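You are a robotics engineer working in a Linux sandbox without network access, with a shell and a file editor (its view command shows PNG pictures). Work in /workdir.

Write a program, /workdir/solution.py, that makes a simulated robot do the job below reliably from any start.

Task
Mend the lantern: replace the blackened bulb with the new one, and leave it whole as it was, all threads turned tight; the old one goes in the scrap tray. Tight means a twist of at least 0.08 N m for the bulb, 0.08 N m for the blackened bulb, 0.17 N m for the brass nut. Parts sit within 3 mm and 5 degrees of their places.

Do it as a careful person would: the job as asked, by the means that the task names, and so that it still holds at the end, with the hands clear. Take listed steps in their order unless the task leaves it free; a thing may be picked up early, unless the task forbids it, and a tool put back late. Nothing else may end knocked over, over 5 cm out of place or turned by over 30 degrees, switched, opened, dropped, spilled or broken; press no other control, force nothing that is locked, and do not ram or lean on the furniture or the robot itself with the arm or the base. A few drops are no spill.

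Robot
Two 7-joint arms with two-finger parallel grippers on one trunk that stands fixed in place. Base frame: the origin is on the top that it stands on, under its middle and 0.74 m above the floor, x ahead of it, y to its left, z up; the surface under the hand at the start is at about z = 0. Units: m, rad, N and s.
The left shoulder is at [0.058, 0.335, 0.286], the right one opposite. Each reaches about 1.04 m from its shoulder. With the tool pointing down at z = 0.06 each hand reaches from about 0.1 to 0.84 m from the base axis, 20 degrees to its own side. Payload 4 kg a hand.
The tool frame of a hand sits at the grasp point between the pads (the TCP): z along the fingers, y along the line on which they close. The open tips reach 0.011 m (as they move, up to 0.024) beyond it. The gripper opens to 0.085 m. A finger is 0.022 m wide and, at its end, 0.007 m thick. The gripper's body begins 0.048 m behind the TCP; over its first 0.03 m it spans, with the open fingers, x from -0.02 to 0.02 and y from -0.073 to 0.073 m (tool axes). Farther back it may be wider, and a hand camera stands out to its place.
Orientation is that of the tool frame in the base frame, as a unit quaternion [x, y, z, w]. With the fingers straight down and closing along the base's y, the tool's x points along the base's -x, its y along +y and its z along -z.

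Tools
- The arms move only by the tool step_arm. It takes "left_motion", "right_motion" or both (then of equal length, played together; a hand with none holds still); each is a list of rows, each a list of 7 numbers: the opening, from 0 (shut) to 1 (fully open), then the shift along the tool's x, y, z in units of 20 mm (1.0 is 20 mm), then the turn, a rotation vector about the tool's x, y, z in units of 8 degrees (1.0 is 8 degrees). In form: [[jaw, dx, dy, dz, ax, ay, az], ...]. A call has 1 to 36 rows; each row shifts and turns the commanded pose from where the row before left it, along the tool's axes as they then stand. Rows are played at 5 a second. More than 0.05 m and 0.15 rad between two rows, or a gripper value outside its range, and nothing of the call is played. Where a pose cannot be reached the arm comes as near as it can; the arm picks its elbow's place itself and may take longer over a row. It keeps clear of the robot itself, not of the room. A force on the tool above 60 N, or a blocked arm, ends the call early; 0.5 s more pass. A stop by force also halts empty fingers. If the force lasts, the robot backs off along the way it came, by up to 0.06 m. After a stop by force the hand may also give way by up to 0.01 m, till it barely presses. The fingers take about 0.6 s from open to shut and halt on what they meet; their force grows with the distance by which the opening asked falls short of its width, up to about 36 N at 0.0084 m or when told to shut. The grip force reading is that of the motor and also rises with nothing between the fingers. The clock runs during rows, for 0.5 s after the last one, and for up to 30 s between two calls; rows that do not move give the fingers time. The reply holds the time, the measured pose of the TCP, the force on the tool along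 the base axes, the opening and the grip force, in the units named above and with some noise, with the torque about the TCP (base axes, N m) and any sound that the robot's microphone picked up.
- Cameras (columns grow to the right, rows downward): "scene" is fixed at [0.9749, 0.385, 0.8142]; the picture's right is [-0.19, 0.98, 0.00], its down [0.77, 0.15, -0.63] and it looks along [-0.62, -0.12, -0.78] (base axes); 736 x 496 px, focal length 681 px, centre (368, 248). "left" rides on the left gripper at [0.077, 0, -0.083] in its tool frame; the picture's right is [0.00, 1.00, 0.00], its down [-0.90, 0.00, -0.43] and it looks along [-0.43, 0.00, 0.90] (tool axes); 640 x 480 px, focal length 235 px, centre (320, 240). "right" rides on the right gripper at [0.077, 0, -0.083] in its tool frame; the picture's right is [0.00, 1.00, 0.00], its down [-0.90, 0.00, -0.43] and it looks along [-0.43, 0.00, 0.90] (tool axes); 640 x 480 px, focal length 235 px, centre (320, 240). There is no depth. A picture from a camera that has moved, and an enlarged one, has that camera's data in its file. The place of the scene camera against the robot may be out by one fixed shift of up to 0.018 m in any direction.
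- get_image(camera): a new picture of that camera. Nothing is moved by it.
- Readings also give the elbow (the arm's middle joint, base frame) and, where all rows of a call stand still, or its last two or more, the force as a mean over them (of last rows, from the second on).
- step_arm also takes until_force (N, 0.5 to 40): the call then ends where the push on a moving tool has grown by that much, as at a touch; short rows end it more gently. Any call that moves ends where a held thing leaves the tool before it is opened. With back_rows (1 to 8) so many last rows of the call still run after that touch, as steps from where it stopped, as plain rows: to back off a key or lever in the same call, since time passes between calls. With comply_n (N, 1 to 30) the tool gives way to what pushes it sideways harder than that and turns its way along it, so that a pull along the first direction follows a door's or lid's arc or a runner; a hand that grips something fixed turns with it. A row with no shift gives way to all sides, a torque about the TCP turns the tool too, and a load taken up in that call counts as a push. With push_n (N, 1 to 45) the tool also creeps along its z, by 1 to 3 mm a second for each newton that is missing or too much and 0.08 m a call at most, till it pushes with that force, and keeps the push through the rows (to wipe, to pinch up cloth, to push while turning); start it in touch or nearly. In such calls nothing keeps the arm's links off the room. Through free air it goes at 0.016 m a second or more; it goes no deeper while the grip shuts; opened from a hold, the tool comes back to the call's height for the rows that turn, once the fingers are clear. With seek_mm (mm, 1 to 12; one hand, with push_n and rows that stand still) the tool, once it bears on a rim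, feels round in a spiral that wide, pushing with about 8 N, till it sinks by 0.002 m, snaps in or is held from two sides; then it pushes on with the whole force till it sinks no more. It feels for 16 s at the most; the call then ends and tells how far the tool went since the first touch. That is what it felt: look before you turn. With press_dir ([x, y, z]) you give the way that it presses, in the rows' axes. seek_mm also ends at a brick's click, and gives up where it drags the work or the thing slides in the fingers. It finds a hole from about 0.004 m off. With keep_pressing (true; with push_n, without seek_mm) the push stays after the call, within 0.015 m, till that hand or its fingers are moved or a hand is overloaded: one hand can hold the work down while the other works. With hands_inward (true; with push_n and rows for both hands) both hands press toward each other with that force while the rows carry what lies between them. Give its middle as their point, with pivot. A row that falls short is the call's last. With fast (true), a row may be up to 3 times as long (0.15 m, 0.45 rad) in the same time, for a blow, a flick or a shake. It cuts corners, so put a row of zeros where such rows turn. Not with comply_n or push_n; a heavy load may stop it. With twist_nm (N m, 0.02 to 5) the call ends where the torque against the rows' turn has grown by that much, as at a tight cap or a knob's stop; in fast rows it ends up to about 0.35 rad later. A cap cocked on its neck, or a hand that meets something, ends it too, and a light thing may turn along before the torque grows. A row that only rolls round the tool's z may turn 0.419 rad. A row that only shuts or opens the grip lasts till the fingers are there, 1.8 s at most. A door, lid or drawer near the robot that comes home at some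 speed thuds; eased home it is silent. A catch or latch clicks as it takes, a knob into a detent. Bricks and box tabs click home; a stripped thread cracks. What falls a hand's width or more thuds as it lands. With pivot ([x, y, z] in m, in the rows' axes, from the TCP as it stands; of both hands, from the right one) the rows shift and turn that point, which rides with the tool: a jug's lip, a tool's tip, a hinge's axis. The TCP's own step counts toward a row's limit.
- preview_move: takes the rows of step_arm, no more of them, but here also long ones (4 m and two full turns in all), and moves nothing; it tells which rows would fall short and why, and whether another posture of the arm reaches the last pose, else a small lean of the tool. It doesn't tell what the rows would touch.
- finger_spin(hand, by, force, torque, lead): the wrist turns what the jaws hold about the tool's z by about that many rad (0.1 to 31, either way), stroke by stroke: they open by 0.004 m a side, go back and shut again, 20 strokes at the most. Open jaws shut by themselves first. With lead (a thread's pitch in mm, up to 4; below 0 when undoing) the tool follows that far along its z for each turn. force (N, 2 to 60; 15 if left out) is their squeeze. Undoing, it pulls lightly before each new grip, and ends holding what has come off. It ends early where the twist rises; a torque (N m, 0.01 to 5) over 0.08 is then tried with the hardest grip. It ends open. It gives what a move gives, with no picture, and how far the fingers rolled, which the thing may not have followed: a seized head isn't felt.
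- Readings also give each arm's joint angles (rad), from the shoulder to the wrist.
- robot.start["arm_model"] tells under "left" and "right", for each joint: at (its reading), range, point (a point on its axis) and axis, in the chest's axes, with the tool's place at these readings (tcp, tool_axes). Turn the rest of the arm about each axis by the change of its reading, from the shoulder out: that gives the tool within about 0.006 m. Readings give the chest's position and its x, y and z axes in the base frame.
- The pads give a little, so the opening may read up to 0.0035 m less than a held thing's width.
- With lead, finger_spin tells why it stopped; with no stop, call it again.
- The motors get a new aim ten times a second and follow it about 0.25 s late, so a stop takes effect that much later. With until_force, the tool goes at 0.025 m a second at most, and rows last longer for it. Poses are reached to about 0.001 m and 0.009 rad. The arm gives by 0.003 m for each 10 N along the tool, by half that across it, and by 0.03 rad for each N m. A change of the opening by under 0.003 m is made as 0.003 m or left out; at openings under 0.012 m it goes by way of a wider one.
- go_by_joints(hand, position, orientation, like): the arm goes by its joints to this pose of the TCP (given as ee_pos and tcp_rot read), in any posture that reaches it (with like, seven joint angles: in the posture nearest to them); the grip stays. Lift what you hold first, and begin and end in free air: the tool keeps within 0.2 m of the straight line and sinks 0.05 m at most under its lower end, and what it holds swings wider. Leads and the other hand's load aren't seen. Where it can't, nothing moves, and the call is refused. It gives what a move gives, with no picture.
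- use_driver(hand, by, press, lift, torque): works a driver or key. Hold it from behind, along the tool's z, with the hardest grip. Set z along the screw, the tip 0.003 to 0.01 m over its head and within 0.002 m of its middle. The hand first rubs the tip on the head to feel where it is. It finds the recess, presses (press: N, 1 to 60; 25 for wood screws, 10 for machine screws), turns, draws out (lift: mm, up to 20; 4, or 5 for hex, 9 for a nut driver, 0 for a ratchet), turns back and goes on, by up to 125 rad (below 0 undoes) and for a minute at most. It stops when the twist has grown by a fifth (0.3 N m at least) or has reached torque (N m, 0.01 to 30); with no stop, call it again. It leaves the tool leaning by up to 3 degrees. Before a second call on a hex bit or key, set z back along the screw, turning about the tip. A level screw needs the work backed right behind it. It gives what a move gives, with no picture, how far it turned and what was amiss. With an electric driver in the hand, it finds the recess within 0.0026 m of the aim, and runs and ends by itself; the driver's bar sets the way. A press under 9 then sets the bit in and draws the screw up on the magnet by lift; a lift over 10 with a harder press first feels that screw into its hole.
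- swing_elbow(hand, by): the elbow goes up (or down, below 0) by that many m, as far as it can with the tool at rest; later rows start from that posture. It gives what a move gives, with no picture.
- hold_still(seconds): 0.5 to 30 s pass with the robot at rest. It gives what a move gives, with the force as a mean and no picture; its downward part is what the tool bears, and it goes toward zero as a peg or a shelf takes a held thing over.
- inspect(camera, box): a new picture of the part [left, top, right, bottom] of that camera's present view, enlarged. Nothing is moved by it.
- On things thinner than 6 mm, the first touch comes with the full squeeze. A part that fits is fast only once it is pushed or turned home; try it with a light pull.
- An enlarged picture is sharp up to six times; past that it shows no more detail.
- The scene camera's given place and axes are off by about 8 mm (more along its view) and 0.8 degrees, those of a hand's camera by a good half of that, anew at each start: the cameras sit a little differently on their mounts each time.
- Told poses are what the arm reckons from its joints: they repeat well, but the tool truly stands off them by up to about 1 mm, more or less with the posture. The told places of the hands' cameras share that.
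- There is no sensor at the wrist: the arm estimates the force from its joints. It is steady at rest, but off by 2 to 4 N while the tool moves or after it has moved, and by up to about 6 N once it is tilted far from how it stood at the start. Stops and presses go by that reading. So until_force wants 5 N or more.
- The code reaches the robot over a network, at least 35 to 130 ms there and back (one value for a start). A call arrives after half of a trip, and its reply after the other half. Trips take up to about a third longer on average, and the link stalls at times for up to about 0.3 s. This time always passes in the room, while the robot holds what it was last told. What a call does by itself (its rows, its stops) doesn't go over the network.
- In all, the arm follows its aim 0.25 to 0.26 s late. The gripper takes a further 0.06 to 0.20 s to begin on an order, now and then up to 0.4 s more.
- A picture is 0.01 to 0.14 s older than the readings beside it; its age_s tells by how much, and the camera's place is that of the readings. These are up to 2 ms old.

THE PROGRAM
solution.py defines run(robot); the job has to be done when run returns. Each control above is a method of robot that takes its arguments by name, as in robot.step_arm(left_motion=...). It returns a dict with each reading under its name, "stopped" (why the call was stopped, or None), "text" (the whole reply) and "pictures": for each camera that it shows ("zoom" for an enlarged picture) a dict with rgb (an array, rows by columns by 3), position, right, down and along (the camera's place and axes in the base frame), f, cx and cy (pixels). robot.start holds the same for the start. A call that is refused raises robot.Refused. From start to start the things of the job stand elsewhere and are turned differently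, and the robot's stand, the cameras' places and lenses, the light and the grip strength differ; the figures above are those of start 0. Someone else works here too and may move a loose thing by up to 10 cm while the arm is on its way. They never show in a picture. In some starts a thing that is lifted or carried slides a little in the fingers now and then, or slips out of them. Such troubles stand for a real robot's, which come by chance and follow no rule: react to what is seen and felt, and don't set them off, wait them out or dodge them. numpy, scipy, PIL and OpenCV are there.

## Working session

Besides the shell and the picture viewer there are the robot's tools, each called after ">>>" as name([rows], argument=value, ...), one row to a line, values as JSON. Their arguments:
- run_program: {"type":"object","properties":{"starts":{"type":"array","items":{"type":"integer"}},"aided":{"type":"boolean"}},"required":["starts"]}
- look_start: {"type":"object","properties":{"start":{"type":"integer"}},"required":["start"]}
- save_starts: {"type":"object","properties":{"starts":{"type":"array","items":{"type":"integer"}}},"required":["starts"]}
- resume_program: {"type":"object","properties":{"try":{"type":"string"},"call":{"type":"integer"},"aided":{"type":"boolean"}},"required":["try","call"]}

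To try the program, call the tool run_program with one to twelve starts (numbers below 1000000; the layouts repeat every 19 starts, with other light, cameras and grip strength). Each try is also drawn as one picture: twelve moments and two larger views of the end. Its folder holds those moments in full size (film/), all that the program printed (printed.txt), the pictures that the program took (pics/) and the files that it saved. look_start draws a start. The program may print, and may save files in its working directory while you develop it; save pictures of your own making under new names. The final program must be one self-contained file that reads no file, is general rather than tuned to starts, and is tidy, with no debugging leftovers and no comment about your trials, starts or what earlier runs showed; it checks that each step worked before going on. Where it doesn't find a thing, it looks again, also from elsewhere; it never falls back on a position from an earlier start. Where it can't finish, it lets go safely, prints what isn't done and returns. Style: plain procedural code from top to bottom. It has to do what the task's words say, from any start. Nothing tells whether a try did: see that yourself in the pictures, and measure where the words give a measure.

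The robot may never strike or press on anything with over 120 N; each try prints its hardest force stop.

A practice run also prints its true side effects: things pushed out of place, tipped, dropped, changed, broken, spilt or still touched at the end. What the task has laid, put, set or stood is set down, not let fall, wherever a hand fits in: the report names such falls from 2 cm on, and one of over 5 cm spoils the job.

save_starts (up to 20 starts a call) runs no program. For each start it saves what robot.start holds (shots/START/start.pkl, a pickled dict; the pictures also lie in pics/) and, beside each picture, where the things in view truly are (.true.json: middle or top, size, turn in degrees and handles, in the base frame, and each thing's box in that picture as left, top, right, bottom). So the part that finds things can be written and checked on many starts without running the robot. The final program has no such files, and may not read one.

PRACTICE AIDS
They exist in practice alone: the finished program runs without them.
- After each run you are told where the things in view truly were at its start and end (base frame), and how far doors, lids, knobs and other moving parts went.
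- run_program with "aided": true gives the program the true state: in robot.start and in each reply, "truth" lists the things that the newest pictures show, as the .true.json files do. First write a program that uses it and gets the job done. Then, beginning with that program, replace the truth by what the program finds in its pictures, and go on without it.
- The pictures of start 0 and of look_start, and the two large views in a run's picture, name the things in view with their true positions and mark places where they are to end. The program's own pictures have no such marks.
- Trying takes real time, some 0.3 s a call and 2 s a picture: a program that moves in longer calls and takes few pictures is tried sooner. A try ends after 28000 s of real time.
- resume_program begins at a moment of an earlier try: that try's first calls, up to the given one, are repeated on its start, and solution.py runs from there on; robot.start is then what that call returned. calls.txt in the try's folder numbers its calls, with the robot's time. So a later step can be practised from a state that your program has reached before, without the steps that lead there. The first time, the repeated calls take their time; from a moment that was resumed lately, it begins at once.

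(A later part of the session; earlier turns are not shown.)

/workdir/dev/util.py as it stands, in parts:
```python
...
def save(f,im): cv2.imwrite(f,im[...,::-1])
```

View /tmp/m.png

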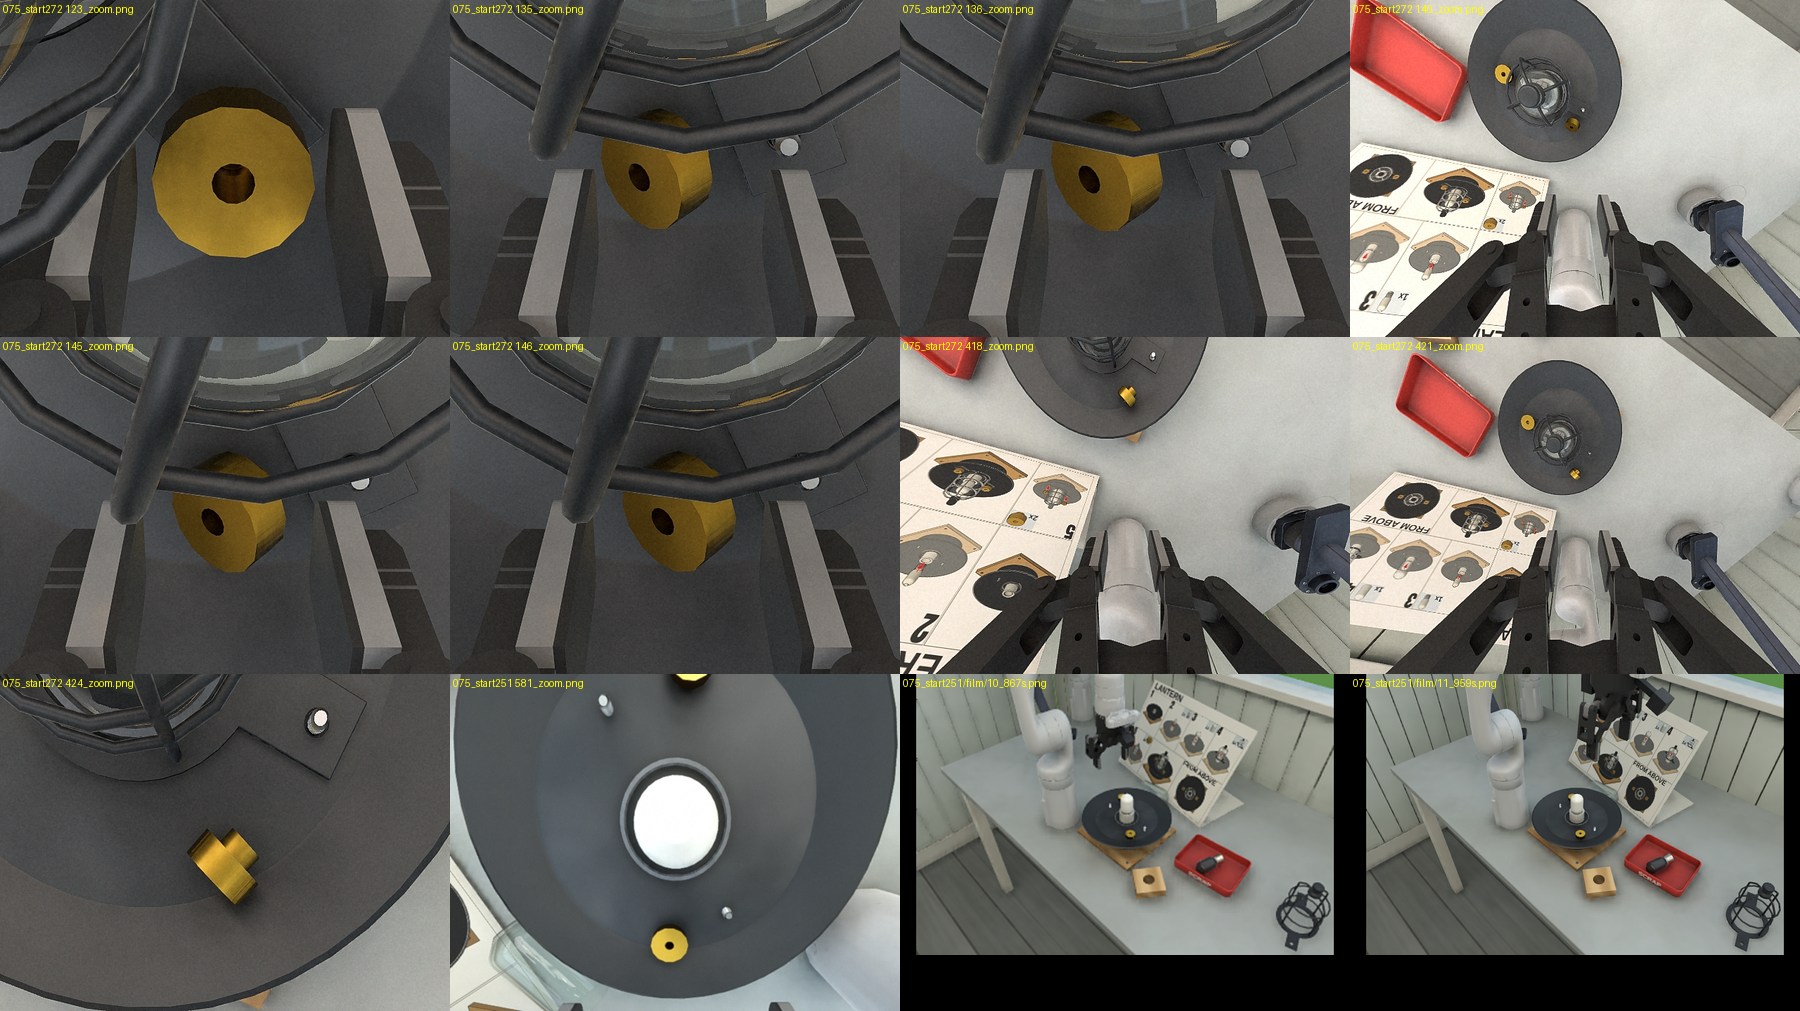

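```bash
cd /workdir; cmp solution.py old/final_075.py && echo unchanged; for n in 257 259 260 261 262 263 267 270 291 304; do ls -d runs/*_start$n 2>/dev/null; done
```

```text
unchanged
```

>>> run_program(starts=[257,259,260,261,262,263,267,270,291,304])

```text
start 257: the program ran to its end; ended at 1316 s after 585 calls; force stops 0; side effects: none; picture: runs/076_start257/film.png
truly, at the start (base frame, m): glass globe middle [0.247, -0.389, 0.103], turned -45.0 degrees; wire cage middle [0.247, -0.389, 0.12], turned -45.0 degrees; bulb middle [0.209, -0.601, 0.016], turned -66.0 degrees; brass nut middle [0.201, -0.342, 0.067], turned -45.0 degrees; brass nut middle [0.294, -0.436, 0.067], turned -45.0 degrees; blackened bulb middle [0.247, -0.389, 0.098], turned -45.0 degrees; scrap tray top [0.512, -0.569, 0.004], turned 140.0 degrees; leaflet middle [0.508, -0.195, 0.133], turned -33.0 degrees; bulb block middle [0.381, -0.65, 0.012], turned -32.0 degrees; scrap tray middle [0.512, -0.569, 0.015], turned -40.0 degrees
truly, at the end (base frame, m): glass globe middle [0.248, -0.389, 0.103], turned -45.0 degrees; wire cage middle [0.248, -0.388, 0.12], turned -45.0 degrees; bulb middle [0.247, -0.389, 0.098], turned -76.0 degrees; brass nut middle [0.201, -0.342, 0.067], turned -24.0 degrees; brass nut middle [0.294, -0.436, 0.067], turned 116.0 degrees; blackened bulb middle [0.525, -0.57, 0.021], turned -65.0 degrees; scrap tray top [0.512, -0.569, 0.004], turned 140.0 degrees; bulb block middle [0.381, -0.65, 0.012], turned -32.0 degrees; scrap tray middle [0.512, -0.569, 0.015], turned -40.0 degrees
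The lantern is mended.

start 259: the program ran to its end; ended at 951 s after 966 calls; force stops 0; side effects: none; picture: runs/076_start259/film.png
truly, at the start (base frame, m): glass globe middle [0.247, -0.389, 0.103], turned -45.0 degrees; wire cage middle [0.247, -0.389, 0.12], turned -45.0 degrees; bulb middle [0.242, -0.6, 0.016], turned -94.0 degrees; brass nut middle [0.201, -0.342, 0.067], turned -45.0 degrees; brass nut middle [0.294, -0.436, 0.067], turned -45.0 degrees; blackened bulb middle [0.247, -0.389, 0.098], turned -45.0 degrees; scrap tray top [0.467, -0.507, 0.004], turned 150.0 degrees; leaflet middle [0.45, -0.158, 0.133], turned -53.0 degrees; scrap tray middle [0.467, -0.507, 0.015], turned -30.0 degrees; bulb block middle [0.328, -0.665, 0.012], turned -84.0 degrees
truly, at the end (base frame, m): glass globe middle [0.026, -0.113, 0.029], turned 128.0 degrees; wire cage middle [0.5, -0.736, 0.064], turned -133.0 degrees; bulb middle [0.247, -0.389, 0.098], turned -45.0 degrees; brass nut middle [0.241, -0.316, 0.064], turned 49.0 degrees; brass nut middle [0.257, -0.462, 0.064], turned 125.0 degrees; blackened bulb middle [0.471, -0.514, 0.021], turned -110.0 degrees; scrap tray top [0.467, -0.507, 0.004], turned 150.0 degrees; leaflet middle [0.45, -0.158, 0.133], turned -53.0 degrees; scrap tray middle [0.467, -0.507, 0.015], turned -30.0 degrees; bulb block middle [0.328, -0.665, 0.012], turned -84.0 degrees
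Trying again: the globe has been moved.
Trying again: the right hand finds no clear way.
Stopped: the right hand finds no clear way. Not done: putting back the globe, putting back the cage, screwing the far nut tight, screwing the near nut tight.
The hands may not be clear: the right hand finds no clear way.

start 260: the program ran to its end; ended at 1246 s after 585 calls; force stops 0; side effects: none; picture: runs/076_start260/film.png
truly, at the start (base frame, m): glass globe middle [0.247, -0.389, 0.103], turned -45.0 degrees; wire cage middle [0.247, -0.389, 0.12], turned -45.0 degrees; bulb middle [0.291, -0.592, 0.016], turned -20.0 degrees; brass nut middle [0.201, -0.342, 0.067], turned -45.0 degrees; brass nut middle [0.294, -0.436, 0.067], turned -45.0 degrees; blackened bulb middle [0.247, -0.389, 0.098], turned -45.0 degrees; scrap tray top [0.469, -0.53, 0.004], turned -72.0 degrees; scrap tray middle [0.469, -0.53, 0.015], turned 108.0 degrees; leaflet middle [0.547, -0.232, 0.133], turned -37.0 degrees; bulb block middle [0.368, -0.637, 0.012], turned -58.0 degrees
truly, at the end (base frame, m): glass globe middle [0.247, -0.389, 0.103], turned -50.0 degrees; wire cage middle [0.248, -0.388, 0.12], turned -45.0 degrees; bulb middle [0.247, -0.389, 0.098], turned -67.0 degrees; brass nut middle [0.201, -0.342, 0.067], turned 58.0 degrees; brass nut middle [0.294, -0.436, 0.067], turned 27.0 degrees; blackened bulb middle [0.479, -0.532, 0.021], turned -91.0 degrees; scrap tray top [0.469, -0.53, 0.004], turned -72.0 degrees; scrap tray middle [0.469, -0.53, 0.015], turned 108.0 degrees; bulb block middle [0.368, -0.637, 0.012], turned -58.0 degrees; leaflet middle [0.547, -0.232, 0.133], turned -37.0 degrees
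Trying again: the new bulb has to be laid where it is easier to take.
The lantern is mended.

start 261: the program ran to its end; ended at 1299 s after 596 calls; force stops 0; side effects: none; picture: runs/076_start261/film.png
truly, at the start (base frame, m): glass globe middle [0.247, -0.389, 0.103], turned -45.0 degrees; wire cage middle [0.247, -0.389, 0.12], turned -45.0 degrees; bulb middle [0.377, -0.521, 0.016], turned 101.0 degrees; brass nut middle [0.201, -0.342, 0.067], turned -45.0 degrees; brass nut middle [0.294, -0.436, 0.067], turned -45.0 degrees; blackened bulb middle [0.247, -0.389, 0.098], turned -45.0 degrees; scrap tray top [0.542, -0.496, 0.004], turned 131.0 degrees; scrap tray middle [0.542, -0.496, 0.015], turned -49.0 degrees; bulb block middle [0.308, -0.631, 0.012], turned -55.0 degrees; leaflet middle [0.389, -0.169, 0.133], turned -29.0 degrees
truly, at the end (base frame, m): glass globe middle [0.248, -0.389, 0.103], turned -51.0 degrees; wire cage middle [0.248, -0.388, 0.12], turned -45.0 degrees; bulb middle [0.247, -0.389, 0.098], turned -105.0 degrees; brass nut middle [0.201, -0.342, 0.067], turned 95.0 degrees; brass nut middle [0.294, -0.436, 0.067], turned 78.0 degrees; blackened bulb middle [0.536, -0.488, 0.021], turned 105.0 degrees; scrap tray top [0.542, -0.496, 0.004], turned 131.0 degrees; bulb block middle [0.308, -0.631, 0.012], turned -55.0 degrees; scrap tray middle [0.542, -0.496, 0.015], turned -49.0 degrees; leaflet middle [0.389, -0.169, 0.133], turned -29.0 degrees
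The lantern is mended.

start 262: the program ran to its end; ended at 1304 s after 588 calls; force stops 0; side effects: none; picture: runs/076_start262/film.png
truly, at the start (base frame, m): glass globe middle [0.247, -0.389, 0.103], turned -45.0 degrees; wire cage middle [0.247, -0.389, 0.12], turned -45.0 degrees; bulb middle [0.203, -0.575, 0.016], turned -179.0 degrees; brass nut middle [0.201, -0.342, 0.067], turned -45.0 degrees; brass nut middle [0.294, -0.436, 0.067], turned -45.0 degrees; blackened bulb middle [0.247, -0.389, 0.098], turned -45.0 degrees; scrap tray top [0.443, -0.472, 0.004], turned 134.0 degrees; scrap tray middle [0.443, -0.472, 0.015], turned -46.0 degrees; bulb block middle [0.399, -0.633, 0.012], turned -55.0 degrees; leaflet middle [0.487, -0.21, 0.133], turned -54.0 degrees
truly, at the end (base frame, m): glass globe middle [0.248, -0.389, 0.103], turned -46.0 degrees; wire cage middle [0.248, -0.389, 0.12], turned -45.0 degrees; bulb middle [0.247, -0.389, 0.098], turned -66.0 degrees; brass nut middle [0.201, -0.342, 0.067], turned -13.0 degrees; brass nut middle [0.294, -0.436, 0.067], turned 71.0 degrees; blackened bulb middle [0.429, -0.467, 0.02], turned -40.0 degrees; scrap tray top [0.443, -0.472, 0.004], turned 134.0 degrees; scrap tray middle [0.443, -0.472, 0.015], turned -46.0 degrees; bulb block middle [0.399, -0.633, 0.012], turned -55.0 degrees; leaflet middle [0.487, -0.21, 0.133], turned -54.0 degrees
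The lantern is mended.

start 263: the program ran to its end; ended at 1264 s after 596 calls; force stops 0; side effects: none; picture: runs/076_start263/film.png
truly, at the start (base frame, m): glass globe middle [0.247, -0.389, 0.103], turned -45.0 degrees; wire cage middle [0.247, -0.389, 0.12], turned -45.0 degrees; bulb middle [0.26, -0.656, 0.016], turned -124.0 degrees; brass nut middle [0.294, -0.436, 0.067], turned -45.0 degrees; blackened bulb middle [0.247, -0.389, 0.098], turned -45.0 degrees; scrap tray top [0.538, -0.536, 0.004], turned 126.0 degrees; scrap tray middle [0.538, -0.536, 0.015], turned -54.0 degrees; bulb block middle [0.364, -0.611, 0.012], turned -54.0 degrees; leaflet middle [0.374, -0.194, 0.133], turned -34.0 degrees
truly, at the end (base frame, m): glass globe middle [0.248, -0.39, 0.103], turned -45.0 degrees; wire cage middle [0.248, -0.39, 0.12], turned -44.0 degrees; bulb middle [0.247, -0.389, 0.098], turned -74.0 degrees; brass nut middle [0.201, -0.342, 0.067], turned 138.0 degrees; brass nut middle [0.294, -0.436, 0.067], turned 79.0 degrees; blackened bulb middle [0.531, -0.529, 0.021], turned -3.0 degrees; scrap tray top [0.538, -0.536, 0.004], turned 126.0 degrees; leaflet middle [0.374, -0.194, 0.133], turned -34.0 degrees; bulb block middle [0.364, -0.611, 0.012], turned -54.0 degrees; scrap tray middle [0.538, -0.536, 0.015], turned -54.0 degrees
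Trying again: the new bulb has been moved.
The lantern is mended.

start 267: the program ran to its end; ended at 1332 s after 662 calls; force stops 0; side effects: none; picture: runs/076_start267/film.png
truly, at the start (base frame, m): glass globe middle [0.247, -0.389, 0.103], turned -45.0 degrees; wire cage middle [0.247, -0.389, 0.12], turned -45.0 degrees; bulb middle [0.363, -0.708, 0.016], turned -67.0 degrees; brass nut middle [0.201, -0.342, 0.067], turned -45.0 degrees; brass nut middle [0.294, -0.436, 0.067], turned -45.0 degrees; blackened bulb middle [0.247, -0.389, 0.098], turned -45.0 degrees; scrap tray top [0.439, -0.519, 0.004], turned 121.0 degrees; leaflet middle [0.56, -0.22, 0.133], turned -41.0 degrees; bulb block middle [0.291, -0.6, 0.012], turned -41.0 degrees; scrap tray middle [0.439, -0.519, 0.015], turned -59.0 degrees
truly, at the end (base frame, m): glass globe middle [0.247, -0.389, 0.103], turned -45.0 degrees; wire cage middle [0.247, -0.389, 0.12], turned -45.0 degrees; bulb middle [0.247, -0.389, 0.098], turned -84.0 degrees; brass nut middle [0.201, -0.342, 0.067], turned -5.0 degrees; brass nut middle [0.294, -0.436, 0.067], turned 116.0 degrees; blackened bulb middle [0.429, -0.507, 0.02], turned -58.0 degrees; scrap tray top [0.439, -0.519, 0.004], turned 121.0 degrees; bulb block middle [0.291, -0.6, 0.012], turned -41.0 degrees; scrap tray middle [0.439, -0.519, 0.015], turned -59.0 degrees
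Trying again: a nut does not go onto its stud.
Trying again: a nut does not go onto its stud.
The lantern is mended.

start 270: the program ran to its end; ended at 1409 s after 662 calls; force stops 0; side effects: none; picture: runs/076_start270/film.png
truly, at the start (base frame, m): glass globe middle [0.247, -0.389, 0.103], turned -45.0 degrees; wire cage middle [0.247, -0.389, 0.12], turned -45.0 degrees; bulb middle [0.425, -0.669, 0.016], turned -6.0 degrees; brass nut middle [0.201, -0.342, 0.067], turned -45.0 degrees; brass nut middle [0.294, -0.436, 0.067], turned -45.0 degrees; blackened bulb middle [0.247, -0.389, 0.098], turned -45.0 degrees; scrap tray top [0.463, -0.517, 0.004], turned 140.0 degrees; scrap tray middle [0.463, -0.517, 0.015], turned -40.0 degrees; leaflet middle [0.418, -0.147, 0.133], turned -56.0 degrees; bulb block middle [0.299, -0.57, 0.012], turned -82.0 degrees
truly, at the end (base frame, m): glass globe middle [0.248, -0.389, 0.103], turned -51.0 degrees; wire cage middle [0.248, -0.389, 0.12], turned -44.0 degrees; bulb middle [0.247, -0.389, 0.098], turned -122.0 degrees; brass nut middle [0.201, -0.342, 0.067], turned 66.0 degrees; brass nut middle [0.294, -0.436, 0.067], turned 151.0 degrees; blackened bulb middle [0.461, -0.513, 0.021], turned 117.0 degrees; scrap tray top [0.463, -0.517, 0.004], turned 140.0 degrees; bulb block middle [0.299, -0.57, 0.012], turned -82.0 degrees; scrap tray middle [0.463, -0.517, 0.015], turned -40.0 degrees; leaflet middle [0.418, -0.147, 0.133], turned -56.0 degrees
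Trying again: a part does not go into its seat.
The lantern is mended.

start 291: the program ran to its end; ended at 1247 s after 589 calls; force stops 0; side effects: none; picture: runs/076_start291/film.png
truly, at the start (base frame, m): glass globe middle [0.389, 0.248, 0.103], turned 45.0 degrees; wire cage middle [0.389, 0.248, 0.12], turned 45.0 degrees; bulb middle [0.61, 0.212, 0.016], turned -99.0 degrees; brass nut middle [0.342, 0.201, 0.067], turned 45.0 degrees; brass nut middle [0.436, 0.294, 0.067], turned 45.0 degrees; blackened bulb middle [0.389, 0.248, 0.098], turned 45.0 degrees; scrap tray top [0.515, 0.459, 0.004], turned -150.0 degrees; leaflet middle [0.253, 0.561, 0.133], turned 55.0 degrees; scrap tray middle [0.515, 0.459, 0.015], turned 30.0 degrees
truly, at the end (base frame, m): glass globe middle [0.389, 0.248, 0.103], turned 44.0 degrees; wire cage middle [0.389, 0.248, 0.12], turned 45.0 degrees; bulb middle [0.389, 0.248, 0.098], turned -86.0 degrees; brass nut middle [0.342, 0.201, 0.067], turned 86.0 degrees; brass nut middle [0.436, 0.294, 0.067], turned 145.0 degrees; blackened bulb middle [0.522, 0.451, 0.021], turned 30.0 degrees; scrap tray top [0.515, 0.459, 0.004], turned -150.0 degrees; leaflet middle [0.253, 0.561, 0.133], turned 55.0 degrees; scrap tray middle [0.515, 0.459, 0.015], turned 30.0 degrees
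Trying again: the new bulb has to be laid where it is easier to take.
The lantern is mended.

start 304: the program ran to its end; ended at 1311 s after 605 calls; force stops 0; side effects: none; picture: runs/076_start304/film.png
truly, at the start (base frame, m): glass globe middle [0.389, 0.247, 0.103], turned 45.0 degrees; wire cage middle [0.389, 0.247, 0.12], turned 45.0 degrees; bulb middle [0.488, 0.386, 0.016], turned 7.0 degrees; brass nut middle [0.342, 0.201, 0.067], turned 45.0 degrees; brass nut middle [0.436, 0.294, 0.067], turned 45.0 degrees; blackened bulb middle [0.389, 0.247, 0.098], turned 45.0 degrees; scrap tray top [0.567, 0.527, 0.004], turned -126.0 degrees; leaflet middle [0.278, 0.534, 0.133], turned 40.0 degrees; scrap tray middle [0.567, 0.527, 0.015], turned 54.0 degrees; bulb block middle [0.565, 0.313, 0.012], turned 70.0 degrees
truly, at the end (base frame, m): glass globe middle [0.39, 0.248, 0.103], turned 44.0 degrees; wire cage middle [0.389, 0.247, 0.12], turned 45.0 degrees; bulb middle [0.389, 0.247, 0.098], turned -68.0 degrees; brass nut middle [0.342, 0.201, 0.067], turned 170.0 degrees; brass nut middle [0.436, 0.294, 0.067], turned -179.0 degrees; blackened bulb middle [0.566, 0.525, 0.021], turned -15.0 degrees; scrap tray top [0.567, 0.527, 0.004], turned -126.0 degrees; leaflet middle [0.278, 0.534, 0.133], turned 40.0 degrees; scrap tray middle [0.567, 0.527, 0.015], turned 54.0 degrees; bulb block middle [0.565, 0.313, 0.012], turned 70.0 degrees
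The lantern is mended.
```

```bash
cd /workdir; cmp solution.py old/final_075.py && echo same; ls; cat runs/076_start259/printed.txt | tail -30; ls runs/076_start259
```

```text
same
dev
old
pics
runs
shots
solution.py
src
start0
Trying again: the globe has been moved.
Trying again: the right hand finds no clear way.
Stopped: the right hand finds no clear way. Not done: putting back the globe, putting back the cage, screwing the far nut tight, screwing the near nut tight.
The hands may not be clear: the right hand finds no clear way.
calls.txt
film
film.png
pics
printed.txt
solution.py
```

View /workdir/runs/076_start259/film.png

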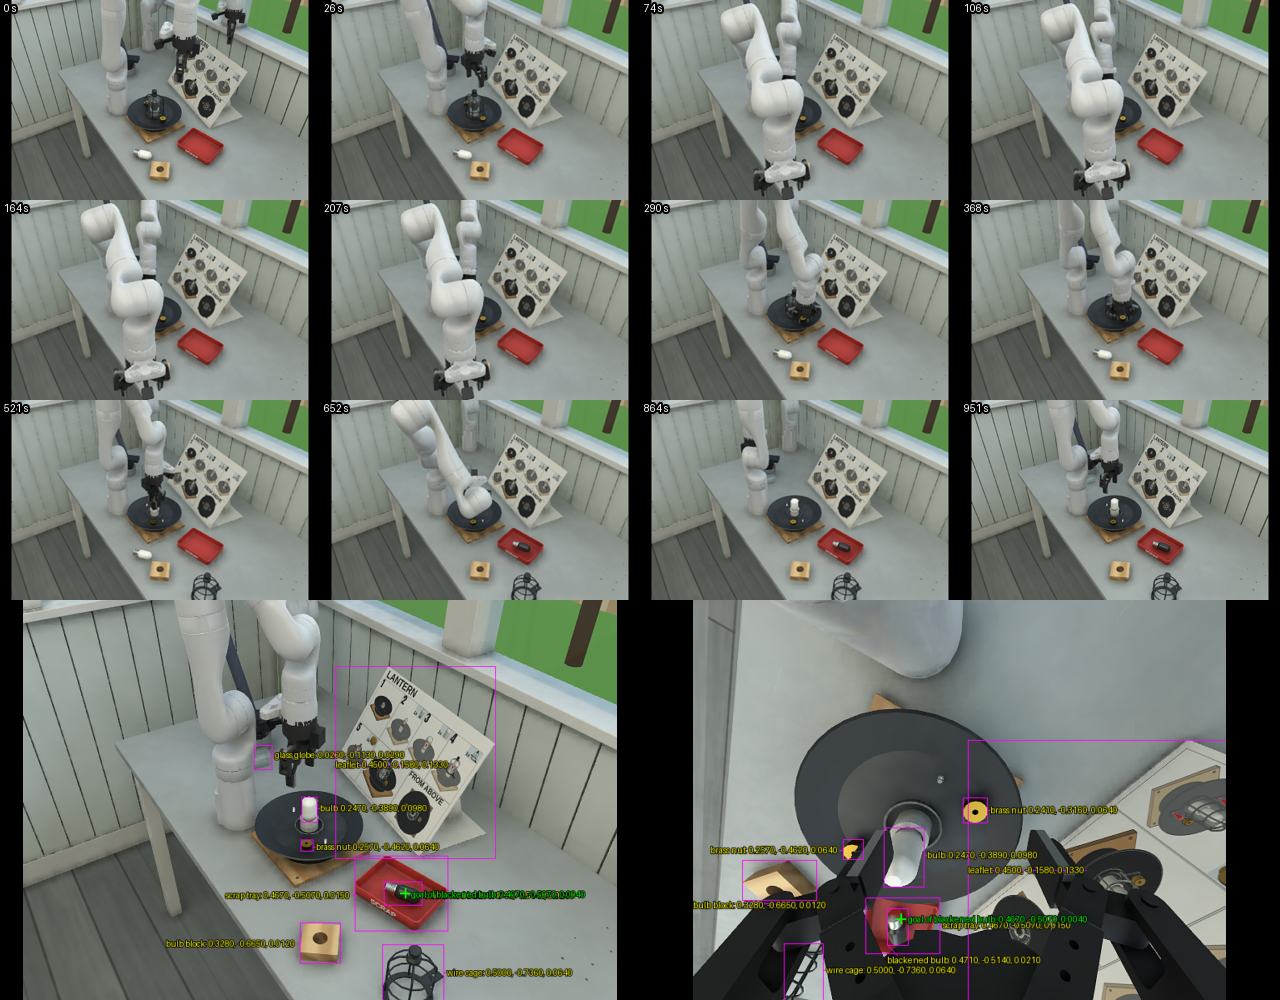

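```bash
cd /workdir; wc -l runs/076_start259/calls.txt; tail -45 runs/076_start259/calls.txt | cut -c1-200; ls runs/076_start259/pics | grep png | tail -25; grep -rIl -i "minutes left\|min left\|deadline\|time left" dev src runs/076_start259 2>/dev/null | head; ls -l --time-style=full-iso solution.py old/final_075.py; ls -ld --time-style=full-iso start0 runs/* | sed -n '1,3p;$p'
```

```text
966 runs/076_start259/calls.txt
922 947.5 s preview_move
923 947.5 s preview_move
924 947.6 s preview_move
925 947.6 s preview_move
926 947.7 s preview_move
927 947.8 s preview_move
928 947.8 s preview_move
929 947.9 s preview_move
930 947.9 s preview_move
931 948.9 s step_arm
932 948.9 s preview_move
933 949.0 s preview_move
934 949.0 s preview_move
935 949.0 s preview_move
936 949.1 s preview_move
937 949.1 s preview_move
938 949.2 s preview_move
939 949.2 s preview_move
940 949.3 s preview_move
941 949.3 s preview_move
942 949.4 s preview_move
943 949.4 s preview_move
944 949.5 s preview_move
945 949.5 s preview_move
946 949.6 s preview_move
947 949.7 s preview_move
948 949.7 s preview_move
949 950.5 s step_arm
950 950.5 s preview_move
951 950.5 s preview_move
952 950.6 s preview_move
953 950.6 s preview_move
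954 950.7 s preview_move
955 950.8 s preview_move
956 950.8 s preview_move
957 950.9 s preview_move
958 950.9 s preview_move
959 951.0 s preview_move
960 951.0 s preview_move
961 951.0 s preview_move
962 951.1 s preview_move
963 951.2 s preview_move
964 951.2 s preview_move
965 951.3 s preview_move
966 951.3 s preview_move
427_zoom.png
430_zoom.png
433_zoom.png
436_zoom.png
439_zoom.png
442_zoom.png
445_zoom.png
448_zoom.png
451_zoom.png
454_zoom.png
457_zoom.png
460_zoom.png
463_zoom.png
466_zoom.png
469_zoom.png
476_zoom.png
479_zoom.png
482_zoom.png
485_zoom.png
488_zoom.png
547_zoom.png
626_zoom.png
748_zoom.png
751_zoom.png
755_zoom.png
-rw-r--r-- 1 agent agent 85668 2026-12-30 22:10:49.923071492 +0000 old/final_075.py
-rw-r--r-- 1 agent agent 85668 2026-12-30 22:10:49.525713862 +0000 solution.py
drwxr-xr-x 4 agent agent 4096 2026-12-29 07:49:57.510500958 +0000 runs/002_start0
drwxr-xr-x 4 agent agent 4096 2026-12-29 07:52:00.162495450 +0000 runs/003_start16
drwxr-xr-x 4 agent agent 4096 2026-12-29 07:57:57.542479401 +0000 runs/004_start16
drwxr-xr-x 3 agent agent 4096 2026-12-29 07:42:00.969919038 +0000 start0
```

```bash
cd /workdir; grep -v preview_move runs/076_start259/calls.txt | tail -42 | cut -c1-80 | paste - - -; python3 -c "
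from PIL import Image, ImageDraw
names=['476','479','482','485','488','547','626','748','751','755']
W=Image.new('RGB',(1600,600))
for i,n in enumerate(names):
    im=Image.open(f'runs/076_start259/pics/{n}_zoom.png').convert('RGB'); im.thumbnail((320,300))
    ImageDraw.Draw(im).text((4,4),n,fill=(255,0,0))
    W.paste(im,((i%5)*320,(i//5)*300))
W.save('/tmp/m259.png')"
```

```text
410 845.7 s inspect	412 846.6 s step_arm	413 846.6 s inspect
415 847.9 s step_arm	416 848.0 s inspect	418 850.3 s step_arm
419 850.3 s inspect	421 851.4 s step_arm	422 851.4 s inspect
428 853.5 s step_arm	429 853.6 s inspect	431 855.9 s step_arm
432 855.9 s inspect	434 859.2 s step_arm	435 859.2 s inspect
437 860.1 s step_arm	438 860.2 s inspect	440 861.7 s step_arm
441 861.7 s inspect	491 866.1 s step_arm	492 871.7 s go_by_joints
498 878.3 s step_arm	499 878.4 s inspect	549 882.8 s step_arm
550 886.1 s go_by_joints	576 895.2 s step_arm	577 896.6 s step_arm
578 896.6 s inspect	579 899.1 s swing_elbow	629 903.5 s step_arm
630 909.7 s go_by_joints	687 913.6 s go_by_joints	697 919.1 s step_arm
698 919.8 s step_arm	699 919.9 s inspect	701 927.2 s step_arm
702 927.3 s inspect	704 935.3 s step_arm	705 936.6 s step_arm
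706 936.6 s inspect	931 948.9 s step_arm	949 950.5 s step_arm
```

View /tmp/m259.png

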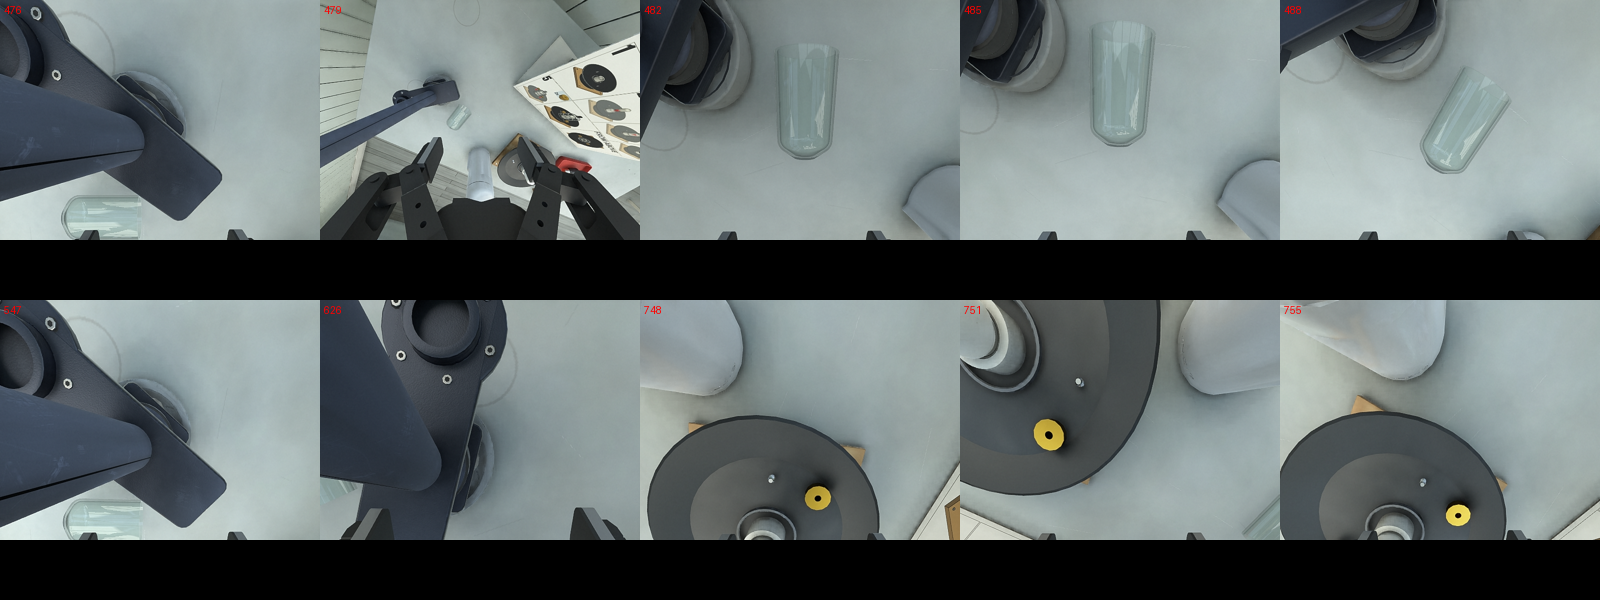

